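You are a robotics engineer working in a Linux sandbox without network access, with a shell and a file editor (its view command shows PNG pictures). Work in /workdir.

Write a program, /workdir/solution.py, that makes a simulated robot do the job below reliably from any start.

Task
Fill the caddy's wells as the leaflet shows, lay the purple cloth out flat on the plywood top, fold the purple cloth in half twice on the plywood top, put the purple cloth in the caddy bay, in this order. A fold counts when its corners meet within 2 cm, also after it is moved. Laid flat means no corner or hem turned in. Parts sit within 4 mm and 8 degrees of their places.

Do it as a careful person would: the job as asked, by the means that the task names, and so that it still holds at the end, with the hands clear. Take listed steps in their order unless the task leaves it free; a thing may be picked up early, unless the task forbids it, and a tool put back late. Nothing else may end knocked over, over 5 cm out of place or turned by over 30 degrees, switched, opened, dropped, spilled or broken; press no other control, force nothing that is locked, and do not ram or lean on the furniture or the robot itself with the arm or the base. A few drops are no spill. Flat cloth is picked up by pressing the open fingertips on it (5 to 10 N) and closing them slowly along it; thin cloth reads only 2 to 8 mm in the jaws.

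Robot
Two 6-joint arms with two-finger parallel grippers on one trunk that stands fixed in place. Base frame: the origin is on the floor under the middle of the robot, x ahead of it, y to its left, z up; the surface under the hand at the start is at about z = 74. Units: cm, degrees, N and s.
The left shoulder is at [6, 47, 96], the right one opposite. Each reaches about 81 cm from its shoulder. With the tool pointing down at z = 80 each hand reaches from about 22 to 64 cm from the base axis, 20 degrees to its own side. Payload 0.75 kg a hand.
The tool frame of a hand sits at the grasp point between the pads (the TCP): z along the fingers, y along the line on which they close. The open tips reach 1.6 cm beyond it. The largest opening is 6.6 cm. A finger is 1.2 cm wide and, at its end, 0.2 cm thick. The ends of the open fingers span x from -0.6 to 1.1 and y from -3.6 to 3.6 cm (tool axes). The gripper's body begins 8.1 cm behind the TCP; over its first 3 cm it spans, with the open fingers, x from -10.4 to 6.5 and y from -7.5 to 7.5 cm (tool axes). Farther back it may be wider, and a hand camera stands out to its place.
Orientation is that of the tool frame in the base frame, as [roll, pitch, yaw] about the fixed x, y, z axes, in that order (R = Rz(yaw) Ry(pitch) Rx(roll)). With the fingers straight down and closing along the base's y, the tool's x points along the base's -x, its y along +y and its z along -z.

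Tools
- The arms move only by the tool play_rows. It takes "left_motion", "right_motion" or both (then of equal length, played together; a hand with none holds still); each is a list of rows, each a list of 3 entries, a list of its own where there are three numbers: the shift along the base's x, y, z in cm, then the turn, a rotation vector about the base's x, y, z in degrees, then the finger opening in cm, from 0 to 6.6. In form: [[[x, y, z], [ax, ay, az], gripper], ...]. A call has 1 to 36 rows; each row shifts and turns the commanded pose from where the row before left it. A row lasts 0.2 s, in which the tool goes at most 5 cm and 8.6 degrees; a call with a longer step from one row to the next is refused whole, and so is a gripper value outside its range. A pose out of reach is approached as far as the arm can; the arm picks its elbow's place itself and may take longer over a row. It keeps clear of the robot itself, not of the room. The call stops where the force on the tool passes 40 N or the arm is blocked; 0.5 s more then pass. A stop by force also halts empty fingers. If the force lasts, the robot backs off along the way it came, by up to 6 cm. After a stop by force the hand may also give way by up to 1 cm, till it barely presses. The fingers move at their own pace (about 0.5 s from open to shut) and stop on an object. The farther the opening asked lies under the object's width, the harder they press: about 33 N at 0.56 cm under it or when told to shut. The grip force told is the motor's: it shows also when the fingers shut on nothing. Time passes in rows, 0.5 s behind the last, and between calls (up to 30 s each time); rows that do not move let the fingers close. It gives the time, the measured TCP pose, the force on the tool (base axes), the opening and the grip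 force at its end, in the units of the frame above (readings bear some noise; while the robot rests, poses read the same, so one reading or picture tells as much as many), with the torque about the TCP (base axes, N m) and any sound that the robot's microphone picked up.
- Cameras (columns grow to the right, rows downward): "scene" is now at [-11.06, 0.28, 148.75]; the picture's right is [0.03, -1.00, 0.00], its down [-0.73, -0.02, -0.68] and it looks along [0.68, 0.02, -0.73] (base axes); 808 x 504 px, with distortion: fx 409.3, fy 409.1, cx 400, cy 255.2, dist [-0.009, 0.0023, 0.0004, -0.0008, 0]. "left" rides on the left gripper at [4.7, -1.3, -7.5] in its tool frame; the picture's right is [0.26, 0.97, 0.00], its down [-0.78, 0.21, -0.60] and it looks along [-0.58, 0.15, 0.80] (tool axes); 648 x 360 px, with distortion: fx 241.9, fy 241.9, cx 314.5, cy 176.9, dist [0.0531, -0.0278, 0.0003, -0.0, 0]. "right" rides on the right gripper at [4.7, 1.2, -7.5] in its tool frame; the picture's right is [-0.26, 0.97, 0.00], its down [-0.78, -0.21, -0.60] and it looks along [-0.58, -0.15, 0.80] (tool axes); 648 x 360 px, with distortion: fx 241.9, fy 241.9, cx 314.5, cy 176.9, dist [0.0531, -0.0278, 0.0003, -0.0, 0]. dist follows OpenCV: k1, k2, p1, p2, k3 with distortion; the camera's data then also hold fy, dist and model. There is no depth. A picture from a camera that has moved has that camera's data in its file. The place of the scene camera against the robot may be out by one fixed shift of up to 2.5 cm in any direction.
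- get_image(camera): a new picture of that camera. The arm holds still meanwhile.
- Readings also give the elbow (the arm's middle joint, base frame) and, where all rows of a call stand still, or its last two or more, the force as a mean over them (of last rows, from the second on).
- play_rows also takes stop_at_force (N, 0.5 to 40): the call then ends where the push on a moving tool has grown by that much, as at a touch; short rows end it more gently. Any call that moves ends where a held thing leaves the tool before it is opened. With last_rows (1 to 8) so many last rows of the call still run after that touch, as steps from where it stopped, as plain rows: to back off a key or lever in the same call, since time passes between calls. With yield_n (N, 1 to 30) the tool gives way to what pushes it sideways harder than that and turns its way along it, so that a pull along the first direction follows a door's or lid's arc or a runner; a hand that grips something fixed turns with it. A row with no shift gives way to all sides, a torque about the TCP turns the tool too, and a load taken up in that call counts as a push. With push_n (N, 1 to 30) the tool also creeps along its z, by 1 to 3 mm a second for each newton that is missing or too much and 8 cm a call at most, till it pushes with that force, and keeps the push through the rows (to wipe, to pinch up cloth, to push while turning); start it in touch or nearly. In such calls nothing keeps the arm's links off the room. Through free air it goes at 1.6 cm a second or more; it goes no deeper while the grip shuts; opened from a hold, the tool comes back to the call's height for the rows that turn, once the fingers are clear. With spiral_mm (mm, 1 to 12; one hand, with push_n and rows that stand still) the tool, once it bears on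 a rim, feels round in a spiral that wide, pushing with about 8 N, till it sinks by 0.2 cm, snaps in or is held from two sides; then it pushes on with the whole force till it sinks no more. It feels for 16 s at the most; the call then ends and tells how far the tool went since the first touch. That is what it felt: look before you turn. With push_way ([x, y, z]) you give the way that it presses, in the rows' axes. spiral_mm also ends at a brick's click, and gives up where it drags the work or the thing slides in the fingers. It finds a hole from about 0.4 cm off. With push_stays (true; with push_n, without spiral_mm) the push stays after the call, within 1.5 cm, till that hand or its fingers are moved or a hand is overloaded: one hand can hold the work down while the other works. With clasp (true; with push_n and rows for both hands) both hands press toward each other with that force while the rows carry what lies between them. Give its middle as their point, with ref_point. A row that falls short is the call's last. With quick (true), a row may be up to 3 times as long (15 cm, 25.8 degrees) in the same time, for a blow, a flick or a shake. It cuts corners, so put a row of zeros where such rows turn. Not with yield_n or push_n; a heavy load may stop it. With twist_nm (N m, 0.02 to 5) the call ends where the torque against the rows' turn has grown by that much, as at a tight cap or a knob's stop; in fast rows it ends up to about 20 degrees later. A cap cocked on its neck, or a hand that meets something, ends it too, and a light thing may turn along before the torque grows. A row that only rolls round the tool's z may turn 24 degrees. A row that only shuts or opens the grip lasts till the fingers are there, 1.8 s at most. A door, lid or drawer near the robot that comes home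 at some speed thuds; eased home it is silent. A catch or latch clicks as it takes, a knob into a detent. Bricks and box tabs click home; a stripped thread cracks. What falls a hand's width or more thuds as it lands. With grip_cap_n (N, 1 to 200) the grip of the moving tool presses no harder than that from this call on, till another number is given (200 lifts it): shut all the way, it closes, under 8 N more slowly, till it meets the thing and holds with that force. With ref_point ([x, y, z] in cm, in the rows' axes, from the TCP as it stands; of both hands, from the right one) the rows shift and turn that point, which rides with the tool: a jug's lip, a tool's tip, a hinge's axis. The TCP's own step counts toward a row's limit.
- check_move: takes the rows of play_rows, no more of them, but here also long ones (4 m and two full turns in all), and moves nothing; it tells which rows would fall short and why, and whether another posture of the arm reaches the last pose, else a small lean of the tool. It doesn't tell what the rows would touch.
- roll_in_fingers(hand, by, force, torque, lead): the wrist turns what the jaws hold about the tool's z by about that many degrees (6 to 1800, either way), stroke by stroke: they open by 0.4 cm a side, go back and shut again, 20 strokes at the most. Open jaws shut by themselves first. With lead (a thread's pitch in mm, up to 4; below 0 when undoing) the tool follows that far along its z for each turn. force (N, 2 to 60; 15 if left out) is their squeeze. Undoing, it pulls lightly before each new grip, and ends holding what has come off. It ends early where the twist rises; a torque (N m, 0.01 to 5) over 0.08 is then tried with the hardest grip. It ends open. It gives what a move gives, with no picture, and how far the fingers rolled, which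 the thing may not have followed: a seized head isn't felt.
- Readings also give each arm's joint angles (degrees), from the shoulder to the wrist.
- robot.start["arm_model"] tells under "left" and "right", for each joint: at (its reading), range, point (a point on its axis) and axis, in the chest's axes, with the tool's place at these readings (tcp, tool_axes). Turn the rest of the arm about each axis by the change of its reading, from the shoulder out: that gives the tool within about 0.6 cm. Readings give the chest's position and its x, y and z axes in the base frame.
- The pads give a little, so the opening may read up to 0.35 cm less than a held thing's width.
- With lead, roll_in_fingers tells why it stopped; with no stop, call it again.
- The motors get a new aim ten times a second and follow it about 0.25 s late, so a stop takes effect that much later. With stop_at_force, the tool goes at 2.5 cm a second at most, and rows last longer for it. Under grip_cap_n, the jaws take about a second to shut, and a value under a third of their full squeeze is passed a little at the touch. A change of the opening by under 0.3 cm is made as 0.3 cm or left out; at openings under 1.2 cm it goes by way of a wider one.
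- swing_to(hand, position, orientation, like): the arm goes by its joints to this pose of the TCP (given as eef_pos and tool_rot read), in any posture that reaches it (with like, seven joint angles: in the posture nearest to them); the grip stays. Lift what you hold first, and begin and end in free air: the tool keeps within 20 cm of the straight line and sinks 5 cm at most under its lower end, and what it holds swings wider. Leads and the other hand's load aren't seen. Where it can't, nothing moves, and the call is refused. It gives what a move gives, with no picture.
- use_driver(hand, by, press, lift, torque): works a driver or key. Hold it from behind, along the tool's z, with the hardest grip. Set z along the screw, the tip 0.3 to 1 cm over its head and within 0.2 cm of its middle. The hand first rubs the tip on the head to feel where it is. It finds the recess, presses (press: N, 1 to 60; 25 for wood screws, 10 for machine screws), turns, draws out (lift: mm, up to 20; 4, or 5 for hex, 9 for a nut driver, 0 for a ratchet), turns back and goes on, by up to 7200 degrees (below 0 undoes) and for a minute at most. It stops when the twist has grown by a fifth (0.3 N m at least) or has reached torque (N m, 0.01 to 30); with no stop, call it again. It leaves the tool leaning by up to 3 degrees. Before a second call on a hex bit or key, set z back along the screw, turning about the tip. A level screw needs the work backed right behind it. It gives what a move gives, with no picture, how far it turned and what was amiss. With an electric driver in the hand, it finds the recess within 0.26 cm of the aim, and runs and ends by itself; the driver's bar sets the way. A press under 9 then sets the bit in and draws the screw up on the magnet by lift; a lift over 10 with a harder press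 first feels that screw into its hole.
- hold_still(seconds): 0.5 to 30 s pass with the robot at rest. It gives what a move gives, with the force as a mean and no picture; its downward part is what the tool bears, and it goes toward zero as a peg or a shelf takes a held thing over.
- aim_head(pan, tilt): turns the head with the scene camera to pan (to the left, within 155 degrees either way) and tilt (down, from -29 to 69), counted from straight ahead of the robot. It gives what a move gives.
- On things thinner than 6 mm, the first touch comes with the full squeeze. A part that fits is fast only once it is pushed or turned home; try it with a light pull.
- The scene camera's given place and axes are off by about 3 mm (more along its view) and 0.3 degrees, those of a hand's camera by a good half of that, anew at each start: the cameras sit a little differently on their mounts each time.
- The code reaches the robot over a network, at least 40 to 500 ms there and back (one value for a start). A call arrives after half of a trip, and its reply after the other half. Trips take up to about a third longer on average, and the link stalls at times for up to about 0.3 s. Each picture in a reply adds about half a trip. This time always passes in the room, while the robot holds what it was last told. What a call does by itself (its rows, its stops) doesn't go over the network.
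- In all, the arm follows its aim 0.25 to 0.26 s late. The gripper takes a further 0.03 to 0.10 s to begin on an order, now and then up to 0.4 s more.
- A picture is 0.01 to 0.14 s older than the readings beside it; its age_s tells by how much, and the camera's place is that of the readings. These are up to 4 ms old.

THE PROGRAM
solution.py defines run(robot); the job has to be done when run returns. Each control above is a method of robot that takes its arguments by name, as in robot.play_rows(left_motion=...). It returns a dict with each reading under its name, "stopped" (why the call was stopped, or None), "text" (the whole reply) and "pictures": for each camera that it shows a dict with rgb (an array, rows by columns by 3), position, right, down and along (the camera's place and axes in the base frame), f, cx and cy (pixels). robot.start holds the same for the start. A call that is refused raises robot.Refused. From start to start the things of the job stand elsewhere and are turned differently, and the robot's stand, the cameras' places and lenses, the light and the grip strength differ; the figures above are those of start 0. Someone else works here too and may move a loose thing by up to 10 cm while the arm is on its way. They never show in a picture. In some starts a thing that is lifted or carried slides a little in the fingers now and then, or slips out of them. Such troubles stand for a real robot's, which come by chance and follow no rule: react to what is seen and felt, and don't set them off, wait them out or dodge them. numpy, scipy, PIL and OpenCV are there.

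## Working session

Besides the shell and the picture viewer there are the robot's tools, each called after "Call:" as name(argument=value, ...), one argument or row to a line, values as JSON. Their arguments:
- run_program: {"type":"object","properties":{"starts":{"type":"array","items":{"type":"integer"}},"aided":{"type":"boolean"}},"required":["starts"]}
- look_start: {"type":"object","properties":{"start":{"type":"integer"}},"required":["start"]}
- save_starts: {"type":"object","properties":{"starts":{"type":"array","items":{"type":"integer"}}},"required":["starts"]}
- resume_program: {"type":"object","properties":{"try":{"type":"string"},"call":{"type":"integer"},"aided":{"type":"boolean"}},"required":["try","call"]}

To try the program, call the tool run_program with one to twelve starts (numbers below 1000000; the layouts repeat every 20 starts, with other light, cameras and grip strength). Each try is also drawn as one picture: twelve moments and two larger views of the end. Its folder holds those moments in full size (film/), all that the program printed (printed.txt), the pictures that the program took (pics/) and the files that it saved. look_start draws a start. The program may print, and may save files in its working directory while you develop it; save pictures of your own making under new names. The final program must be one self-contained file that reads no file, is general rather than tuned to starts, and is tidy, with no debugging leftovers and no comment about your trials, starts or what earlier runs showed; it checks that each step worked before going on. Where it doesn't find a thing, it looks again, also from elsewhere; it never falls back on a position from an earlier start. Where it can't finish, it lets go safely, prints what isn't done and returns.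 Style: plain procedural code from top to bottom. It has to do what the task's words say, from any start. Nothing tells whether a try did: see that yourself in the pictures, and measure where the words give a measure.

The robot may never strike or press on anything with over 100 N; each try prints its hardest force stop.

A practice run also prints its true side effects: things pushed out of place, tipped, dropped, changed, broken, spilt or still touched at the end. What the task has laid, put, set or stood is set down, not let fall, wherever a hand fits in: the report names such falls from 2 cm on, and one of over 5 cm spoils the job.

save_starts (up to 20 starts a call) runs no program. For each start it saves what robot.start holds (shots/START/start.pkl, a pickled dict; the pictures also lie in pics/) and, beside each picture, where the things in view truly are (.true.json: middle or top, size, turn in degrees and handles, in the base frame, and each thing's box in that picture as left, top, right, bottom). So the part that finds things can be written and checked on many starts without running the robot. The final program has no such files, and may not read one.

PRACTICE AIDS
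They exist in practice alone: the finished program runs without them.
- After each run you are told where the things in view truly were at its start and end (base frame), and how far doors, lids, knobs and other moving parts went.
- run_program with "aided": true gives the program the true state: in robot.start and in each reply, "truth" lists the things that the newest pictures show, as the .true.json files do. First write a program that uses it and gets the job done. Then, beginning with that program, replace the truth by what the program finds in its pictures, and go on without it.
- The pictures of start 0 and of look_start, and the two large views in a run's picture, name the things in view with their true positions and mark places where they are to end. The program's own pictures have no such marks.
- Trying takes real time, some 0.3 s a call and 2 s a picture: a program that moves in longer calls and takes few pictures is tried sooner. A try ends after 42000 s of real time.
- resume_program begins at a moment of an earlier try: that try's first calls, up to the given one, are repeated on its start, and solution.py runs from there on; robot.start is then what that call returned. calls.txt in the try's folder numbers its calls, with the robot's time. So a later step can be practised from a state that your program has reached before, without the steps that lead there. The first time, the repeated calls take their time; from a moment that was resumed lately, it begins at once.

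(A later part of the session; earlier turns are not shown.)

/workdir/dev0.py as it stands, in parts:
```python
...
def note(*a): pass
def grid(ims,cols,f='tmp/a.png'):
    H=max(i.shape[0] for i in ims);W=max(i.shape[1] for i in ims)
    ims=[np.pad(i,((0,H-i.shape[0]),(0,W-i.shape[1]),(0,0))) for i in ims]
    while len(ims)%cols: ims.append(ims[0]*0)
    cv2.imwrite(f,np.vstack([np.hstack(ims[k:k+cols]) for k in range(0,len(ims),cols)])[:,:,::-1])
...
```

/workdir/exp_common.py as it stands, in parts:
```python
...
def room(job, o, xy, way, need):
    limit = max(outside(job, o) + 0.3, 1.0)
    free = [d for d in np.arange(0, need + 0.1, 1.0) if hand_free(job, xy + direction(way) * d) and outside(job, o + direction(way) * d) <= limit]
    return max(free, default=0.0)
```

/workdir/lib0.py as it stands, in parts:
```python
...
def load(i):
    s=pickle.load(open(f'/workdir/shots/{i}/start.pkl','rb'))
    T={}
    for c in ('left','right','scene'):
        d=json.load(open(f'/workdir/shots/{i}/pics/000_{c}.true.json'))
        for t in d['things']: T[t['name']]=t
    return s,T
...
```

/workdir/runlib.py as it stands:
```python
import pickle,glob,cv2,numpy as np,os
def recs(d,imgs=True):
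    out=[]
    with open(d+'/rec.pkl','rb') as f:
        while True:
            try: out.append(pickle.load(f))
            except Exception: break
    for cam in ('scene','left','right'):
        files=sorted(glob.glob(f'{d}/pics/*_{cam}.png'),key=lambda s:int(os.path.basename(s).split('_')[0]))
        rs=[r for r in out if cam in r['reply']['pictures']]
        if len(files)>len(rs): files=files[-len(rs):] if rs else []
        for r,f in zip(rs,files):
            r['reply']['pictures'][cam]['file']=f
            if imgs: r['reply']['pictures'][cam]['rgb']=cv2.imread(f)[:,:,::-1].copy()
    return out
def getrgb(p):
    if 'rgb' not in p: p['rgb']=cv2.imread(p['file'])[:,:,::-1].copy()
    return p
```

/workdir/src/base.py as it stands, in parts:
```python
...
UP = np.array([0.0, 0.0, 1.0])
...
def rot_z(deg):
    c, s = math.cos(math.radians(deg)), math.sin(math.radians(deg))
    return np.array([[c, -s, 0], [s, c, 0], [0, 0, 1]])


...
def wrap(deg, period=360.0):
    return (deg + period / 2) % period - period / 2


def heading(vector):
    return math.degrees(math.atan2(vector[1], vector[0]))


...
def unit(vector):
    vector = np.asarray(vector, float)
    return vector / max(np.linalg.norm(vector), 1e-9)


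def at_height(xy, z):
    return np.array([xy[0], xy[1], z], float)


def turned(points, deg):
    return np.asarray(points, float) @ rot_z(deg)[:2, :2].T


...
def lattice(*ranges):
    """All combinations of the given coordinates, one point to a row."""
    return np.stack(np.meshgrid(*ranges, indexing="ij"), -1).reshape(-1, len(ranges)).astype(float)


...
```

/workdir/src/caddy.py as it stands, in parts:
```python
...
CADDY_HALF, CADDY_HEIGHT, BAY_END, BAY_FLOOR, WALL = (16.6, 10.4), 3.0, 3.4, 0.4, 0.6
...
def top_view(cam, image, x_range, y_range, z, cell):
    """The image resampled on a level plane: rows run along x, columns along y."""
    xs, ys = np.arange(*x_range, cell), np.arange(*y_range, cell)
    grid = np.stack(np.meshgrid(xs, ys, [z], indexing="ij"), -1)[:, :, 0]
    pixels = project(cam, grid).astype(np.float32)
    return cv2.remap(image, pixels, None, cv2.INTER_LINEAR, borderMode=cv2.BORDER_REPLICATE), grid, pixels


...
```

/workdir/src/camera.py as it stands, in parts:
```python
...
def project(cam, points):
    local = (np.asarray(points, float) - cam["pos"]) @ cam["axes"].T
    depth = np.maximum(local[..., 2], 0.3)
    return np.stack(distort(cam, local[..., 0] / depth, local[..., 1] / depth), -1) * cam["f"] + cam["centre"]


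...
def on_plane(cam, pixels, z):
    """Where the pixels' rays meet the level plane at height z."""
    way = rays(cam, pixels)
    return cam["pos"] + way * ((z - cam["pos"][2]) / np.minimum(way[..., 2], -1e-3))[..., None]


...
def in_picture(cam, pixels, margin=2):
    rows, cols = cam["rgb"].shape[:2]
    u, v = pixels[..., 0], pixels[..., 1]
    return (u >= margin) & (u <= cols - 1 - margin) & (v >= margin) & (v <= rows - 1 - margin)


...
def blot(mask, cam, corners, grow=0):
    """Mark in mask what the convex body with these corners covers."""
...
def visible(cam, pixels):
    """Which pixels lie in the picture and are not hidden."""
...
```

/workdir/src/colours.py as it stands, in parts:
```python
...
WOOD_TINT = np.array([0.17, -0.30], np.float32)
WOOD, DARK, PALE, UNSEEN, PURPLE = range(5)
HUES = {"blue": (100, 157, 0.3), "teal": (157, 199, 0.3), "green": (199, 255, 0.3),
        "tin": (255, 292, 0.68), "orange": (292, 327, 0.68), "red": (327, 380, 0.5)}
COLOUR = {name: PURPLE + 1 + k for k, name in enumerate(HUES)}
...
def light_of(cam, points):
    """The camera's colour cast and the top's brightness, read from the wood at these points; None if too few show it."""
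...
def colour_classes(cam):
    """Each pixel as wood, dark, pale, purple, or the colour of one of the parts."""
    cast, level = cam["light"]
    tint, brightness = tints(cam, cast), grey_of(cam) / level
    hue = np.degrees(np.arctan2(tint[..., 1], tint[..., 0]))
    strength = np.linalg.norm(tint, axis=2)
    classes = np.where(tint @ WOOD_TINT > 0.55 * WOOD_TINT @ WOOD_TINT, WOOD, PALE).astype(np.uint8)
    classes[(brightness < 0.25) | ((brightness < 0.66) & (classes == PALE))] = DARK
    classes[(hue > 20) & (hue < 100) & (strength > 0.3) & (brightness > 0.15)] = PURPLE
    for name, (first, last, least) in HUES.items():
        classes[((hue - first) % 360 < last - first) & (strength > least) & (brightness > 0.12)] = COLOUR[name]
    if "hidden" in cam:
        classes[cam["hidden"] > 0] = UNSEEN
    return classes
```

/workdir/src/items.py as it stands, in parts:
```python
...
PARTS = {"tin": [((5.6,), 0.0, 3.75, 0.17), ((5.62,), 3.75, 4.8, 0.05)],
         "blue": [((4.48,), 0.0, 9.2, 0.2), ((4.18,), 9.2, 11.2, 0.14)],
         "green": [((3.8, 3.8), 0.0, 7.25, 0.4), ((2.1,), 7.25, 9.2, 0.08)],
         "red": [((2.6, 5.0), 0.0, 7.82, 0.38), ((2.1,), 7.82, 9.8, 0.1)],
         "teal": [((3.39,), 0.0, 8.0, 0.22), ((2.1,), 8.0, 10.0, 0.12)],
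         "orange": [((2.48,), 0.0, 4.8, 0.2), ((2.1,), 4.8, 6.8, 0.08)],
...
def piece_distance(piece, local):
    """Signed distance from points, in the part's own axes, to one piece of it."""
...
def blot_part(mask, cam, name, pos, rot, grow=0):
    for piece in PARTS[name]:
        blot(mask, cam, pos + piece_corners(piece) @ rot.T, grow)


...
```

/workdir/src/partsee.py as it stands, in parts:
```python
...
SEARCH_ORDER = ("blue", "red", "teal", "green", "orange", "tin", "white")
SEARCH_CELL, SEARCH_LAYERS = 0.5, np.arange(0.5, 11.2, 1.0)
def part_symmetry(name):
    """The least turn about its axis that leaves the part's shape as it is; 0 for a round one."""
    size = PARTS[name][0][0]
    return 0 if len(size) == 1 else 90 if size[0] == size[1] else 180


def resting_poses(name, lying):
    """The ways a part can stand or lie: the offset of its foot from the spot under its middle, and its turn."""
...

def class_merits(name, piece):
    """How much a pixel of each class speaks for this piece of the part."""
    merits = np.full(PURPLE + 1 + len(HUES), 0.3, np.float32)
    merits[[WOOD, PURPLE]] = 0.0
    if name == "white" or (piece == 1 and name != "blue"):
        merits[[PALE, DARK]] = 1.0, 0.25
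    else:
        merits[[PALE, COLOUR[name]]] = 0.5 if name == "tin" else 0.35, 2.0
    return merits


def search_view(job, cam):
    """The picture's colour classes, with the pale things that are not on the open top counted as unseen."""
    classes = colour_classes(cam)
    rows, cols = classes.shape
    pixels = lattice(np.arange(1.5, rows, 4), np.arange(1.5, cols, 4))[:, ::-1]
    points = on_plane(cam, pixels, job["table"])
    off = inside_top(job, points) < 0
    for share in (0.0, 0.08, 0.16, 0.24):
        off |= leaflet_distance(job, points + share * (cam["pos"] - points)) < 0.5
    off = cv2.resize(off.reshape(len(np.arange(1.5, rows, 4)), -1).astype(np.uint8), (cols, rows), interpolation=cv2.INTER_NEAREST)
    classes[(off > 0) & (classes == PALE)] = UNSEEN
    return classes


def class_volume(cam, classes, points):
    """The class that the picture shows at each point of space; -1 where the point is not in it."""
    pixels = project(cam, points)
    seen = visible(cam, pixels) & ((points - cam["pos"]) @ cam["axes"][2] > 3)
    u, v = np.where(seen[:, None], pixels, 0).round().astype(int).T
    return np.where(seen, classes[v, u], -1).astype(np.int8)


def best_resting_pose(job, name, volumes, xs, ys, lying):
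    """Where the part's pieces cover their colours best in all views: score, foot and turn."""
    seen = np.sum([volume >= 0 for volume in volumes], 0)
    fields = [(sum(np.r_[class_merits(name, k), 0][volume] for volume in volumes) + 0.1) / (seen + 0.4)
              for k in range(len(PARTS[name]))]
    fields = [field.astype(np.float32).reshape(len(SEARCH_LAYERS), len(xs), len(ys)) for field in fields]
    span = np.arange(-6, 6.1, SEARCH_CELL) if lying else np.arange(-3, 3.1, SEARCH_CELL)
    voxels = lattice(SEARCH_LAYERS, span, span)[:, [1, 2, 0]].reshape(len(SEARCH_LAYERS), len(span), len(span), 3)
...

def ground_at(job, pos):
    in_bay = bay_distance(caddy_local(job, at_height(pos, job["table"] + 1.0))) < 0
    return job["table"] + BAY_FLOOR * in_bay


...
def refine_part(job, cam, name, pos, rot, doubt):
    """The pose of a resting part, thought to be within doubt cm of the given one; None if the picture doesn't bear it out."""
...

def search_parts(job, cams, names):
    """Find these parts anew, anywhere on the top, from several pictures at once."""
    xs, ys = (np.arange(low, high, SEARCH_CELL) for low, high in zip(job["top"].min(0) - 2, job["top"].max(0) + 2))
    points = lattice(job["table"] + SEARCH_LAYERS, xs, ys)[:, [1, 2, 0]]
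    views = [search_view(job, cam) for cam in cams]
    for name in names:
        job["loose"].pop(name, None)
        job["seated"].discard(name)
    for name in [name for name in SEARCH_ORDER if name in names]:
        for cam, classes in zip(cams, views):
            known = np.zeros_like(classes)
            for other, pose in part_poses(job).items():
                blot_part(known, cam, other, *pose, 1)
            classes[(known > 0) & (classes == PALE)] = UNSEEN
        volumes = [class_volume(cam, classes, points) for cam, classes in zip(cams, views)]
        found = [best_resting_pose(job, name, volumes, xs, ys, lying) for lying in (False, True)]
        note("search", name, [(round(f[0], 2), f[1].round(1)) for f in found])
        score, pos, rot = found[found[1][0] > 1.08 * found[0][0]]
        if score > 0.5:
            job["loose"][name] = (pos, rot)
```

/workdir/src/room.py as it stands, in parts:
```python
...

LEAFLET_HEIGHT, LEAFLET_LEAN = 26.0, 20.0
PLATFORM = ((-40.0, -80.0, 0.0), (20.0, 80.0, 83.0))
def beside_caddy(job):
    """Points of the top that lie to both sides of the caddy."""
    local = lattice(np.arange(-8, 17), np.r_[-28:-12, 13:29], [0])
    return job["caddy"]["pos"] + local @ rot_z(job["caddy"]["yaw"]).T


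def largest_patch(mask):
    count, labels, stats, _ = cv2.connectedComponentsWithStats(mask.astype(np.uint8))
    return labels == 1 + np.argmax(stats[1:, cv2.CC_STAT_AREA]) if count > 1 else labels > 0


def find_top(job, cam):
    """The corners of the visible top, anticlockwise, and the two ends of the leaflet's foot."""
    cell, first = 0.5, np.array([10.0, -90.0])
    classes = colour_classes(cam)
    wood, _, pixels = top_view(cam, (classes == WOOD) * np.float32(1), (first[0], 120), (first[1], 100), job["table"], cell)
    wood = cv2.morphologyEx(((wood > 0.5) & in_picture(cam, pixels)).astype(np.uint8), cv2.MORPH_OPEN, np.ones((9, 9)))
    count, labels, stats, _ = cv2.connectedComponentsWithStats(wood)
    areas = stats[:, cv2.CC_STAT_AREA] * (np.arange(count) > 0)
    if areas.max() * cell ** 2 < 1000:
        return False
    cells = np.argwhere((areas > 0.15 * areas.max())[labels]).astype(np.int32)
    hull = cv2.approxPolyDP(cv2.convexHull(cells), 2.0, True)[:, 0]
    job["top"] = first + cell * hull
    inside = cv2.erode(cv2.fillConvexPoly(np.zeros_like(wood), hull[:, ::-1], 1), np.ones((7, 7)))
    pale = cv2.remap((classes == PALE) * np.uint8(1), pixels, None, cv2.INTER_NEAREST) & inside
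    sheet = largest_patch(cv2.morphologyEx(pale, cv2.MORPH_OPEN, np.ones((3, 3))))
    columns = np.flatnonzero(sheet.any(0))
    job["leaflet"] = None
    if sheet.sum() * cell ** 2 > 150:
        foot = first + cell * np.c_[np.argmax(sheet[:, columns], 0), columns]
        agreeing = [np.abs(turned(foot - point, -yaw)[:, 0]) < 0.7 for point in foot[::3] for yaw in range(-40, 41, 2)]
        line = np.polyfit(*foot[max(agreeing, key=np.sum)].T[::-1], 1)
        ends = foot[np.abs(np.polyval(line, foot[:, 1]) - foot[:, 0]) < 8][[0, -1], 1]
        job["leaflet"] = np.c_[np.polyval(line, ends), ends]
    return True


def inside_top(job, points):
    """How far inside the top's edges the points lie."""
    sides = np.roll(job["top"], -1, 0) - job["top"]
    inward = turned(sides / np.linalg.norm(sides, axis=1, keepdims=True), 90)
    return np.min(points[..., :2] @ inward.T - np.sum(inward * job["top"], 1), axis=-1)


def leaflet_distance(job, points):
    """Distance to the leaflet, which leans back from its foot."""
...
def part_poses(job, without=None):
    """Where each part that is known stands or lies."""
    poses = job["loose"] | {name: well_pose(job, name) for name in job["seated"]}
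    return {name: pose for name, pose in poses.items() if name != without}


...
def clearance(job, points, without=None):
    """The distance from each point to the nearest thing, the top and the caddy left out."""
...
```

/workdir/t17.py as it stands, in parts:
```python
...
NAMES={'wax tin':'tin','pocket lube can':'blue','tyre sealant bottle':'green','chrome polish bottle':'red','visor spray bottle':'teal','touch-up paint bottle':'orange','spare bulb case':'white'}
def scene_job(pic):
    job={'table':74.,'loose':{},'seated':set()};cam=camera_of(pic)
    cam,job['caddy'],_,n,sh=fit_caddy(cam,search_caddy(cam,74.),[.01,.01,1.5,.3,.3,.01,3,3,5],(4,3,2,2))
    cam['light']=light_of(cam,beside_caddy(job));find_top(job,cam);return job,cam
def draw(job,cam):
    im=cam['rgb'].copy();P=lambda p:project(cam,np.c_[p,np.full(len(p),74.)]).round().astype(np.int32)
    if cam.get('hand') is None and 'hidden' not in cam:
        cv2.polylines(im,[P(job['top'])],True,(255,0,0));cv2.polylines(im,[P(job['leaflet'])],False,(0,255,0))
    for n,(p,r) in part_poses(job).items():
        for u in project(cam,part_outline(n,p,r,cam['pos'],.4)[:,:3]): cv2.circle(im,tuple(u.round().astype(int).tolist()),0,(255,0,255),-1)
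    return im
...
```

View /workdir/tmp/a.png

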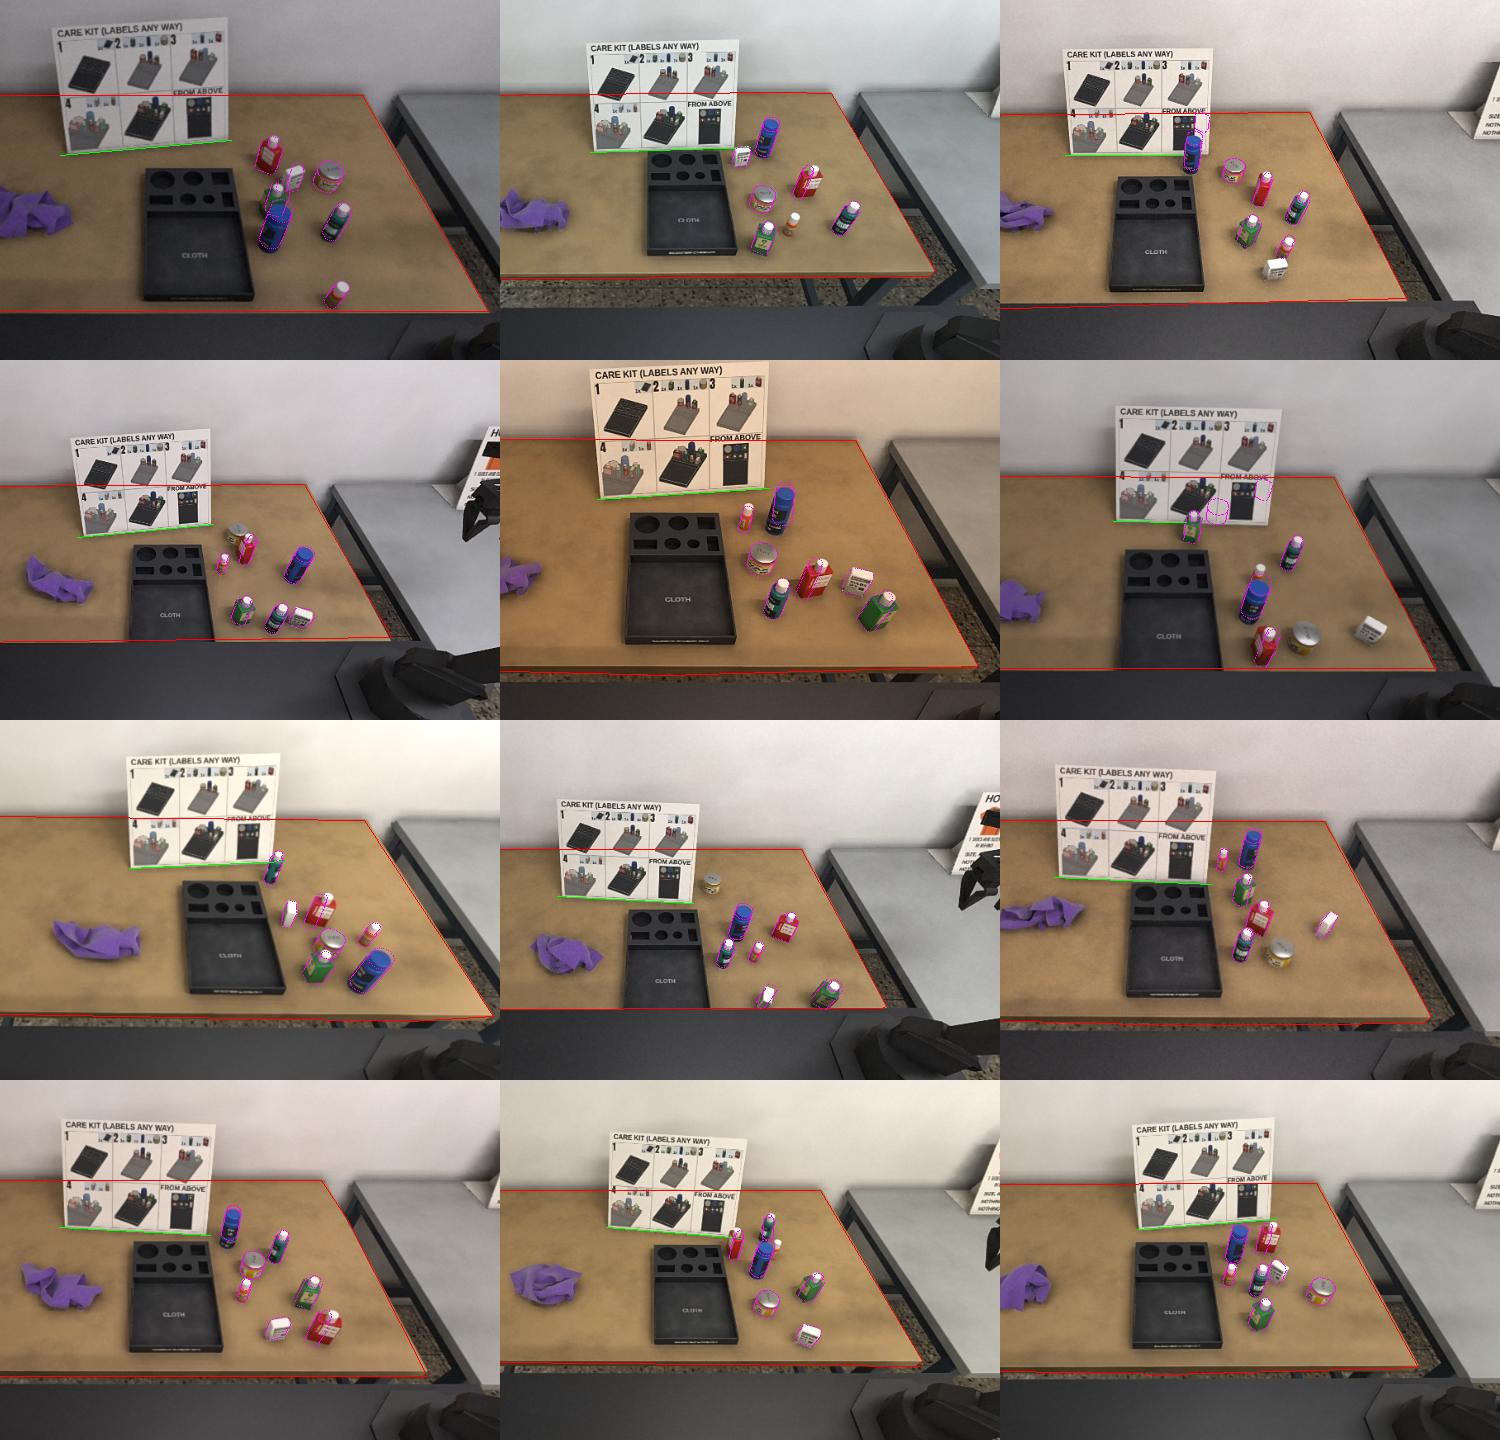

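```bash
cd /workdir; python3 - <<'E'
s=open('/workdir/src/colours.py').read()
s=s.replace("WOOD, DARK, PALE, UNSEEN, PURPLE = range(5)","WOOD, DARK, GREY, PALE, UNSEEN, PURPLE = range(6)")
s=s.replace("""    classes[(brightness < 0.25) | ((brightness < 0.66) & (classes == PALE))] = DARK
""","""    classes[(brightness < 0.85) & (classes == PALE)] = GREY
    classes[(brightness < 0.25) | ((brightness < 0.42) & (classes == GREY))] = DARK
""").replace("0.68)","0.6)").replace("wood, dark, pale, purple","wood, dark, grey, pale, purple")
open('/workdir/src/colours.py','w').write(s)

s=open('/workdir/src/room.py').read()
a=s.index('def find_top');b=s.index('def inside_top')
s=s[:a]+'''def caddy_mask(job, cam):
    mask = np.zeros(cam["rgb"].shape[:2], np.uint8)
    corners = lattice([-1, 1], [-1, 1], [0, 1]) * [*CADDY_HALF, CADDY_HEIGHT]
    blot(mask, cam, job["caddy"]["pos"] + corners @ rot_z(job["caddy"]["yaw"]).T, 2)
    return mask > 0


def find_top(job, cam):
    """The corners of the visible top, anticlockwise, and the two ends of the leaflet's foot."""
    cell, first = 0.5, np.array([10.0, -90.0])
    classes = colour_classes(cam)
    classes[caddy_mask(job, cam)] = UNSEEN
    pixels = top_view(cam, classes, (first[0], 120), (first[1], 100), job["table"], cell)[2]
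    classes = cv2.remap(classes, pixels, None, cv2.INTER_NEAREST, borderValue=UNSEEN)
    wood = cv2.morphologyEx((classes == WOOD).astype(np.uint8), cv2.MORPH_OPEN, np.ones((9, 9)))
    count, labels, stats, _ = cv2.connectedComponentsWithStats(wood)
    areas = stats[:, cv2.CC_STAT_AREA] * (np.arange(count) > 0)
    if areas.max() * cell ** 2 < 1000:
        return False
    hull = cv2.approxPolyDP(cv2.convexHull(np.argwhere((areas > 0.15 * areas.max())[labels]).astype(np.int32)), 2.0, True)[:, 0]
    job["top"] = first + cell * hull
    covered = cv2.fillConvexPoly(np.zeros_like(wood), hull[:, ::-1], 1) & (1 - wood) & ~np.isin(classes, (UNSEEN, PURPLE))
    sheet = largest_patch(cv2.morphologyEx(covered, cv2.MORPH_OPEN, np.ones((5, 23))))
    job["leaflet"] = None
    if np.sum(sheet & np.isin(classes, (GREY, PALE))) * cell ** 2 > 200:
        columns = np.flatnonzero(sheet.any(0))
        foot = first + cell * np.c_[np.argmax(sheet[:, columns], 0), columns]
        agreeing = [np.abs(turned(foot - point, -yaw)[:, 0]) < 0.6 for point in foot[::3] for yaw in range(-40, 41, 2)]
        line = np.polyfit(*foot[max(agreeing, key=np.sum)].T[::-1], 1)
        ends = foot[np.abs(np.polyval(line, foot[:, 1]) - foot[:, 0]) < 4][[0, -1], 1]
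        job["leaflet"] = np.c_[np.polyval(line, ends), ends]
    return True


'''+s[b:]
open('/workdir/src/room.py','w').write(s)

s=open('/workdir/src/partsee.py').read()
a=s.index('def class_merits');b=s.index('def ground_at')
s=s[:a]+'''def class_merits(name, piece):
    """How much a pixel of each class speaks for this piece of the part."""
    merits = np.full(PURPLE + 1 + len(HUES), 0.4, np.float32)
    merits[[WOOD, PURPLE]] = 0.15 if name in ("green", "orange") else 0.0, 0.0
    if name == "white" or (piece == 1 and name != "blue"):
        merits[[DARK, GREY, PALE]] = 0.3, 0.9 if name == "tin" else 0.7, 1.0
    else:
        merits[[DARK, GREY, PALE, COLOUR[name]]] = 0.7 if name in ("blue", "teal") else 0.4, 0.7, 0.7, 1.15
    return merits


def search_view(job, cam):
    """The picture's colour classes, with the greys and whites of the caddy, the leaflet and the room left out."""
    classes = colour_classes(cam)
    rows, cols = classes.shape
    points = on_plane(cam, lattice(np.arange(1.5, rows, 4), np.arange(1.5, cols, 4))[:, ::-1], job["table"])
    off = inside_top(job, points) < 0
    for share in (0.0, 0.08, 0.16, 0.24):
        off |= leaflet_distance(job, points + share * (cam["pos"] - points)) < 0.5
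    off = cv2.resize(off.reshape(len(np.arange(1.5, rows, 4)), -1) * np.uint8(1), (cols, rows), interpolation=cv2.INTER_NEAREST)
    classes[(off > 0) & np.isin(classes, (DARK, GREY, PALE))] = UNSEEN
    classes[caddy_mask(job, cam) & np.isin(classes, (DARK, GREY))] = WOOD
    return classes


def class_volumes(job, cams, views, xs, ys):
    """The class that each picture shows at each point over this part of the top; -1 where the point is not in it."""
    points = lattice(job["table"] + SEARCH_LAYERS, xs, ys)[:, [1, 2, 0]]
    volumes = []
    for cam, classes in zip(cams, views):
        pixels = project(cam, points)
        seen = visible(cam, pixels) & ((points - cam["pos"]) @ cam["axes"][2] > 3)
        u, v = np.where(seen[:, None], pixels, 0).round().astype(int).T
        volumes.append(np.where(seen, classes[v, u].astype(int), -1))
    return np.reshape(volumes, (len(cams), len(SEARCH_LAYERS), len(xs), len(ys)))


def merit_field(volumes, merits, unknown):
    return ((np.r_[merits, 0][volumes].sum(0) + 0.3 * unknown) / (np.sum(volumes >= 0, 0) + 0.3)).astype(np.float32)


def best_resting_pose(job, name, cams, views, near, lying):
    """Where, within 4 cm of near, the part's pieces cover their colours best in all views: score, foot and turn."""
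    span = np.arange(-6, 6.1, SEARCH_CELL) if lying else np.arange(-3, 3.1, SEARCH_CELL)
    xs, ys = near[:2, None] + np.arange(-4 + span[0], 4.1 + span[-1], SEARCH_CELL)
    volumes = class_volumes(job, cams, views, xs, ys)
    fields = [merit_field(volumes, class_merits(name, k), 0.4) for k in range(len(PARTS[name]))]
    voxels = lattice(SEARCH_LAYERS, span, span)[:, [1, 2, 0]].reshape(len(SEARCH_LAYERS), len(span), len(span), 3)
    best = (-np.inf,)
    for offset, rot in resting_poses(name, lying):
        score = 0
        for field, piece, share in zip(fields, PARTS[name], (1.0,) if len(fields) == 1 else (0.75, 0.25)):
            solid = np.clip(0.5 - piece_distance(piece, (voxels - offset) @ rot) / SEARCH_CELL, 0, 1).astype(np.float32)
            score += sum(cv2.matchTemplate(layer, kernel, cv2.TM_CCORR)
                         for layer, kernel in zip(field, solid) if kernel.any()) * share / solid.sum()
        i, j = ndimage.center_of_mass(largest_patch(score > score.max() - 0.01))
        if score.max() > best[0]:
            best = (float(score.max()), at_height(near[:2] - 4 + SEARCH_CELL * np.array([i, j]), job["table"]) + offset, rot)
    return best


def likely_spots(job, name, volumes, xs, ys):
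    """The spots over which most of the part's own colour is seen, with their share of the best one's."""
    own = np.arange(PURPLE + 1 + len(HUES)) == COLOUR.get(name, PALE)
    field = merit_field(volumes, own, 0) ** 2
    evidence = cv2.GaussianBlur(field[SEARCH_LAYERS < max(5, PARTS[name][0][2])].mean(0), (0, 0), 1.5)
    spots = lattice(xs, ys, [job["table"] + 1])
    evidence *= ((inside_top(job, spots) > -2) & (clearance(job, spots, name) > -2)).reshape(evidence.shape)
    peaks = np.argwhere((evidence == ndimage.maximum_filter(evidence, 7)) & (evidence > max(0.3 * evidence.max(), 2e-4)))
    return sorted(((evidence[i, j] / evidence.max(), (xs[i], ys[j])) for i, j in peaks), reverse=True)[:3]


'''+s[b:]
a=s.index('def search_parts')
s=s[:a]+'''def search_parts(job, cams, names):
    """Find these parts anew, anywhere on the top, from several pictures at once."""
    xs, ys = (np.arange(low, high, 1.0) for low, high in zip(job["top"].min(0) - 2, job["top"].max(0) + 2))
    views = [search_view(job, cam) for cam in cams]
    for name in names:
        job["loose"].pop(name, None)
        job["seated"].discard(name)
    for name in [name for name in SEARCH_ORDER if name in names]:
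        for cam, classes in zip(cams, views):
            known = np.zeros_like(classes)
            for other, pose in part_poses(job).items():
                blot_part(known, cam, other, *pose, 1)
            classes[(known > 0) & np.isin(classes, (DARK, GREY, PALE))] = UNSEEN
        best = (0.6, None)
        for share, spot in likely_spots(job, name, class_volumes(job, cams, views, xs, ys), xs, ys):
            for lying in (False, True):
                score, *pose = best_resting_pose(job, name, cams, views, np.array(spot), lying)
                note("search", name, share, lying, score, pose[0])
                best = max(best, (score + 0.15 * share - 0.04 * lying, tuple(pose)), key=lambda found: found[0])
        if best[1]:
            job["loose"][name] = best[1]
'''
open('/workdir/src/partsee.py','w').write(s)
E
python3 t17.py
```

```text
0 [[57.0, 74.0], [-12.0, 75.0], [-12.0, -55.0], [57.0, -55.0]] 11.9 [[36.0, -12.0], [31.5, 31.5]] 1.1
     [('tin', 0.5, ''), ('blue', 0.8, ''), ('green', 2.7, ''), ('red', 0.3, ''), ('teal', 0.4, ''), ('orange', 0.6, ''), ('white', 1.6, '')]
1 [[56.0, -55.0], [58.0, -47.0], [56.0, 74.0], [-15.0, 75.0], [-17.0, 8.0], [-16.0, -54.0], [-14.0, -56.0]] 17.0 [[29.1, -27.3], [25.8, 27.2]] 1.1
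     [('tin', 1.0, ''), ('blue', 1.4, ''), ('green', 1.1, ''), ('red', 0.2, ''), ('teal', 0.6, ''), ('orange', 1.1, ''), ('white', 0.3, '')]
2 [[56.0, 75.0], [-15.0, 75.0], [-12.0, -55.0], [57.0, -54.0]] 13.4 [[35.1, -17.0], [35.0, 26.5]] 1.3
     [('tin', 0.6, ''), ('blue', 1.7, ''), ('green', 0.8, ''), ('red', 0.4, ''), ('teal', 0.6, ''), ('orange', 7.8, 'L'), ('white', 8.4, '')]
3 [[57.0, 74.0], [-8.0, 74.0], [-6.0, -56.0], [57.0, -54.0]] 5.2 [[34.6, -15.7], [29.9, 27.8]] 1.3
     [('tin', 1.1, ''), ('blue', 0.7, ''), ('green', 0.5, ''), ('red', 0.4, ''), ('teal', 0.4, ''), ('orange', 1.0, ''), ('white', 0.7, '')]
4 [[58.0, 75.0], [-14.0, 75.0], [-16.0, 3.0], [-15.0, -55.0], [57.0, -54.0]] 16.5 [[35.2, -24.9], [31.6, 18.6]] 1.2
     [('tin', 0.5, ''), ('blue', 1.2, ''), ('green', 0.3, ''), ('red', 0.3, ''), ('teal', 0.1, ''), ('orange', 0.6, ''), ('white', 0.4, '')]
5 [[57.0, 75.0], [-7.0, 75.0], [-7.0, -55.0], [56.0, -54.0]] 7.6 [[34.9, -30.2], [36.3, 13.8]] 1.0
     [('tin', 0.9, ''), ('blue', 0.8, ''), ('green', 0.4, ''), ('red', 0.3, ''), ('teal', 0.3, ''), ('orange', 0.8, ''), ('white', 0.2, '')]
6 [[58.0, 75.0], [-14.0, 75.0], [-16.0, -37.0], [-15.0, -55.0], [56.0, -54.0]] 16.5 [[34.4, -21.2], [31.7, 25.3]] 1.1
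     [('tin', 0.7, ''), ('blue', 0.7, ''), ('green', 0.6, ''), ('red', 0.3, ''), ('teal', 0.2, ''), ('orange', 0.4, 'L'), ('white', 0.7, '')]
7 [[57.0, -54.0], [57.0, 74.0], [-8.0, 75.0], [-8.0, -54.0], [-7.0, -56.0]] 7.6 [[26.3, -10.1], [32.1, 33.9]] 1.2
     [('tin', 1.4, ''), ('blue', 1.0, ''), ('green', 1.3, ''), ('red', 0.3, ''), ('teal', 0.5, ''), ('orange', 0.6, ''), ('white', 0.8, '')]
8 [[57.0, 75.0], [-15.0, 75.0], [-17.0, -1.0], [-16.0, -53.0], [-15.0, -55.0], [57.0, -54.0]] 17.6 [[26.9, -11.3], [28.2, 32.2]] 1.1
     [('tin', 0.6, ''), ('blue', 1.6, ''), ('green', 0.5, ''), ('red', 0.2, ''), ('teal', 0.2, ''), ('orange', 0.3, ''), ('white', 0.4, '')]
9 [[57.0, 75.0], [-15.0, 75.0], [-16.0, 72.0], [-17.0, -2.0], [-16.0, -54.0], [-15.0, -55.0], [36.0, -55.0], [57.0, -54.0]] 16.1 [[26.9, -19.9], [32.5, 32.1]] 1.1
     [('tin', 0.6, ''), ('blue', 0.8, ''), ('green', 0.8, ''), ('red', 0.3, ''), ('teal', 0.3, ''), ('orange', 1.1, ''), ('white', 0.3, '')]
10 [[57.0, 74.0], [-15.0, 75.0], [-16.0, -54.0], [-15.0, -55.0], [56.0, -54.0]] 16.0 [[27.5, -18.8], [35.2, 26.2]] 1.1
     [('tin', 0.7, ''), ('blue', 1.0, ''), ('green', 0.7, ''), ('red', 1.7, ''), ('teal', 0.8, ''), ('orange', 3.2, 'L'), ('white', 0.4, '')]
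11 [[56.0, 75.0], [-14.0, 75.0], [-16.0, 74.0], [-16.0, -53.0], [-15.0, -55.0], [57.0, -54.0]] 15.4 [[34.5, -16.4], [32.6, 10.1]] 1.1
     [('tin', 0.6, ''), ('blue', 0.9, ''), ('green', 0.4, ''), ('red', 0.1, ''), ('teal', 0.7, ''), ('orange', 1.4, ''), ('white', 29.3, '')]
```

```bash
cd /workdir; python3 - <<'E'
s=open('/workdir/src/room.py').read()
a=s.index('    job["leaflet"] = None\n');b=s.index('def inside_top')
s=s[:a]+'''    columns = np.flatnonzero(sheet.any(0))
    rows = np.argmax(sheet[:, columns], 0)
    clear = (classes[rows - 2, columns] == WOOD) & np.isin(classes[rows + 2, columns], (GREY, PALE))
    job["leaflet"] = None
    if sheet.sum() * cell ** 2 > 200 and clear.sum() > 12:
        far = int(np.percentile(np.argwhere(sheet)[:, 0], 85))
        sides = [at_height(first + cell * np.array([far, column]), job["table"]) for column in np.flatnonzero(sheet[far])[[0, -1]]]
        job["leaflet"] = leaflet_foot(cam, first + cell * np.c_[rows, columns][clear], sides)
    return True


def leaflet_foot(cam, points, sides):
    """The ends of the leaflet's foot, from points on it and from where its two sides cover the top."""
    agreeing = [np.abs(turned(points - point, -yaw)[:, 0]) < 0.6 for point in points[::2] for yaw in range(-40, 41, 2)]
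    points = points[max(agreeing, key=np.sum)]
    middle = at_height(points.mean(0), sides[0][2])
    along = unit([np.polyfit(points[:, 1], points[:, 0], 1)[0], 1, 0])
    normal = np.cross(along, UP) - UP * math.tan(math.radians(LEAFLET_LEAN))
    hits = [cam["pos"] + (side - cam["pos"]) * (normal @ (middle - cam["pos"])) / (normal @ (side - cam["pos"])) for side in sides]
    return np.array([middle + along * (along @ (hit - middle)) for hit in hits])[:, :2]


'''+s[b:]
s=s.replace("LEAFLET_LEAN = 26.0, 20.0","LEAFLET_LEAN = 26.0, 23.0")
open('/workdir/src/room.py','w').write(s)
E
python3 t17.py | grep -v "^   " | sed 's/.*\]\] [0-9.]* \[\[/[[/'
cat > t18.py <<'E'
from t17 import *
import dev0
views=pickle.load(open('tmp/views.pkl','rb'))
ims=[];E=[]
for s in (0,2,6,7,13):
    R=recs('runs/004_start%d'%s,False);pics=[r['reply']['pictures']['scene'] for r in R if 'scene' in r['reply']['pictures']]
    job,cam=scene_job(getrgb(pics[min(1,len(pics)-1)]));V=[c for k,c,T in views if k==s];T=[T for k,c,T in views if k==s][0]
    sh=job['caddy']['pos']-np.array(T['caddy bay']['top'])-[6.4,0,-.4]
    for c in V: c['pos']=c['pos']+sh
    L=[l for l in (light_of(c,beside_caddy(job)) for c in V) if l];light=(np.median([l[0] for l in L],0),np.median([l[1] for l in L]))
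    print(s,len(V),len(L),light,np.std([l[1] for l in L]))
    for c in V: c['light']=light
    far=sorted(V,key=lambda c:-sum(visible(c,project(c,np.array([T[k]['centre'] for k in NAMES])))*((np.array([T[k]['centre'] for k in NAMES])-c['pos'])@c['axes'][2]>5))-c['pos'][2]/100)[:2]
    t=time.time();search_parts(job,[cam]+far,PARTS);t=time.time()-t
    print('    ',round(t,1),[(n,round(float(np.linalg.norm((job['loose'][n][0]-sh-T[k]['centre'])[:2])),1),'L'*int(job['loose'][n][1][2,2]<.5)) if n in job['loose'] else (n,None) for k,n in NAMES.items()])
    ims+=[draw(job,c) for c in far]
    for k,n in NAMES.items():
        for c in V:
            ctr=np.array(T[k]['centre'])+sh
            if n in job['loose'] and np.linalg.norm(ctr-c['pos'])<36 and (ctr-c['pos'])@c['axes'][2]>6 and in_picture(c,project(c,ctr),30) and visible(c,project(c,ctr[None]))[0]:
                r=refine_part(job,c,n,*job['loose'][n],1.0)
                E.append((n,s,np.linalg.norm(ctr-c['pos']),np.nan if r is None else np.linalg.norm((r[0]-ctr)[:2]),np.nan if r is None else wrap(heading(r[1][:,0])-T[k]['yaw']-90,part_symmetry(n) or 1e-3)))
for n in PARTS:
    e=np.array([x[2:] for x in E if x[0]==n]);print(n,len(e),'fail',np.isnan(e[:,1]).sum(),'pos',np.sort(e[:,1]).round(2),'yaw',np.sort(np.abs(e[:,2])).round(0) if part_symmetry(n) else '')
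grid(ims[:6],2)
E
python3 t18.py
```

```text
[[36.0, -11.0], [31.4, 30.4]] 1.2
[[23.7, -13.7], [26.8, 27.1]] 1.1
[[35.1, -16.2], [35.0, 25.5]] 1.3
[[34.5, -14.4], [29.8, 26.5]] 1.3
[[35.1, -23.2], [31.5, 18.1]] 1.3
[[35.1, -28.4], [36.4, 13.5]] 1.3
[[34.2, -16.9], [31.7, 24.9]] 1.4
[[28.2, -9.3], [31.4, 32.1]] 1.3
[[24.9, -10.4], [28.8, 31.2]] 1.2
[[28.7, -10.4], [32.2, 31.0]] 1.3
[[29.8, -15.9], [34.7, 25.5]] 1.3
[[36.0, -31.8], [32.2, 10.3]] 1.2
0 30 28 (array([0.01, 0.04], dtype=float32), np.float64(110.28669357299805)) 8.054776890666378
     1.5 [('tin', 0.6, ''), ('blue', 0.2, ''), ('green', 0.3, ''), ('red', 0.1, ''), ('teal', 0.4, ''), ('orange', 0.2, ''), ('white', 0.3, '')]
2 30 28 (array([ 0.05, -0.04], dtype=float32), np.float64(113.73169708251953)) 7.823796034725136
     1.6 [('tin', 0.4, ''), ('blue', 0.4, ''), ('green', 0.3, ''), ('red', 0.2, ''), ('teal', 0.3, ''), ('orange', 5.0, ''), ('white', 0.4, '')]
6 30 27 (array([ 0.06, -0.06], dtype=float32), np.float64(112.06426239013672)) 6.605040076402907
     1.5 [('tin', 0.4, ''), ('blue', 0.9, ''), ('green', 0.6, ''), ('red', 0.2, ''), ('teal', 0.3, ''), ('orange', 0.4, 'L'), ('white', 0.3, '')]
7 30 29 (array([ 0.02, -0.06], dtype=float32), np.float64(123.93634033203125)) 7.815571936321254
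     1.5 [('tin', 0.9, ''), ('blue', 0.3, ''), ('green', 0.6, ''), ('red', 0.3, ''), ('teal', 0.2, ''), ('orange', 0.1, ''), ('white', 0.7, '')]
13 30 29 (array([-0.01,  0.03], dtype=float32), np.float64(112.77886962890625)) 6.269586977196757
     1.4 [('tin', 0.5, ''), ('blue', 0.3, ''), ('green', 0.7, ''), ('red', 0.3, ''), ('teal', 0.1, ''), ('orange', 0.0, ''), ('white', 0.4, '')]
tin 20 fail 11 pos [0.04 0.04 0.05 0.13 0.2  0.35 0.39 0.51 1.08  nan  nan  nan  nan  nan  nan  nan  nan  nan  nan  nan] yaw 
blue 40 fail 1 pos [0.05 0.05 0.06 0.06 0.06 0.08 0.09 0.1  0.11 0.11 0.12 0.13 0.14 0.14 0.15 0.15 0.15 0.15 0.16 0.17 0.17 0.17 0.17 0.18 0.18 0.18 0.18 0.18 0.19 0.2  0.21 0.22 0.23 0.24 0.24 0.25 0.29 0.29 0.31
  nan] yaw 
green 24 fail 0 pos [0.   0.02 0.02 0.02 0.02 0.03 0.03 0.03 0.04 0.04 0.05 0.06 0.06 0.06 0.06 0.07 0.07 0.08 0.11 0.15 0.15 0.17 0.17 0.19] yaw [0. 0. 0. 1. 1. 1. 1. 1. 1. 1. 1. 1. 1. 1. 1. 1. 1. 1. 1. 1. 1. 1. 2. 3.]
red 30 fail 0 pos [0.01 0.02 0.02 0.03 0.03 0.04 0.04 0.04 0.04 0.04 0.05 0.05 0.06 0.08 0.08 0.09 0.1  0.1  0.1  0.11 0.11 0.12 0.12 0.13 0.14 0.16 0.18 0.19 0.21 0.25] yaw [0. 0. 0. 0. 0. 0. 0. 0. 0. 0. 0. 1. 1. 1. 1. 1. 1. 1. 1. 1. 1. 1. 1. 2. 2. 2. 2. 2. 5. 7.]
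teal 28 fail 0 pos [0.02 0.06 0.06 0.06 0.06 0.06 0.07 0.08 0.09 0.1  0.1  0.1  0.11 0.11 0.12 0.12 0.12 0.13 0.13 0.14 0.14 0.15 0.15 0.17 0.18 0.24 0.24 0.27] yaw 
orange 15 fail 7 pos [0.06 0.09 0.11 0.11 0.12 0.13 0.15 0.23  nan  nan  nan  nan  nan  nan  nan] yaw 
white 25 fail 0 pos [0.04 0.05 0.05 0.05 0.05 0.06 0.07 0.08 0.08 0.08 0.08 0.09 0.11 0.11 0.11 0.11 0.12 0.12 0.12 0.12 0.13 0.15 0.15 0.2  0.25] yaw [0. 0. 0. 0. 0. 0. 0. 0. 0. 0. 0. 0. 1. 1. 1. 1. 1. 1. 1. 1. 1. 1. 1. 1. 1.]
```

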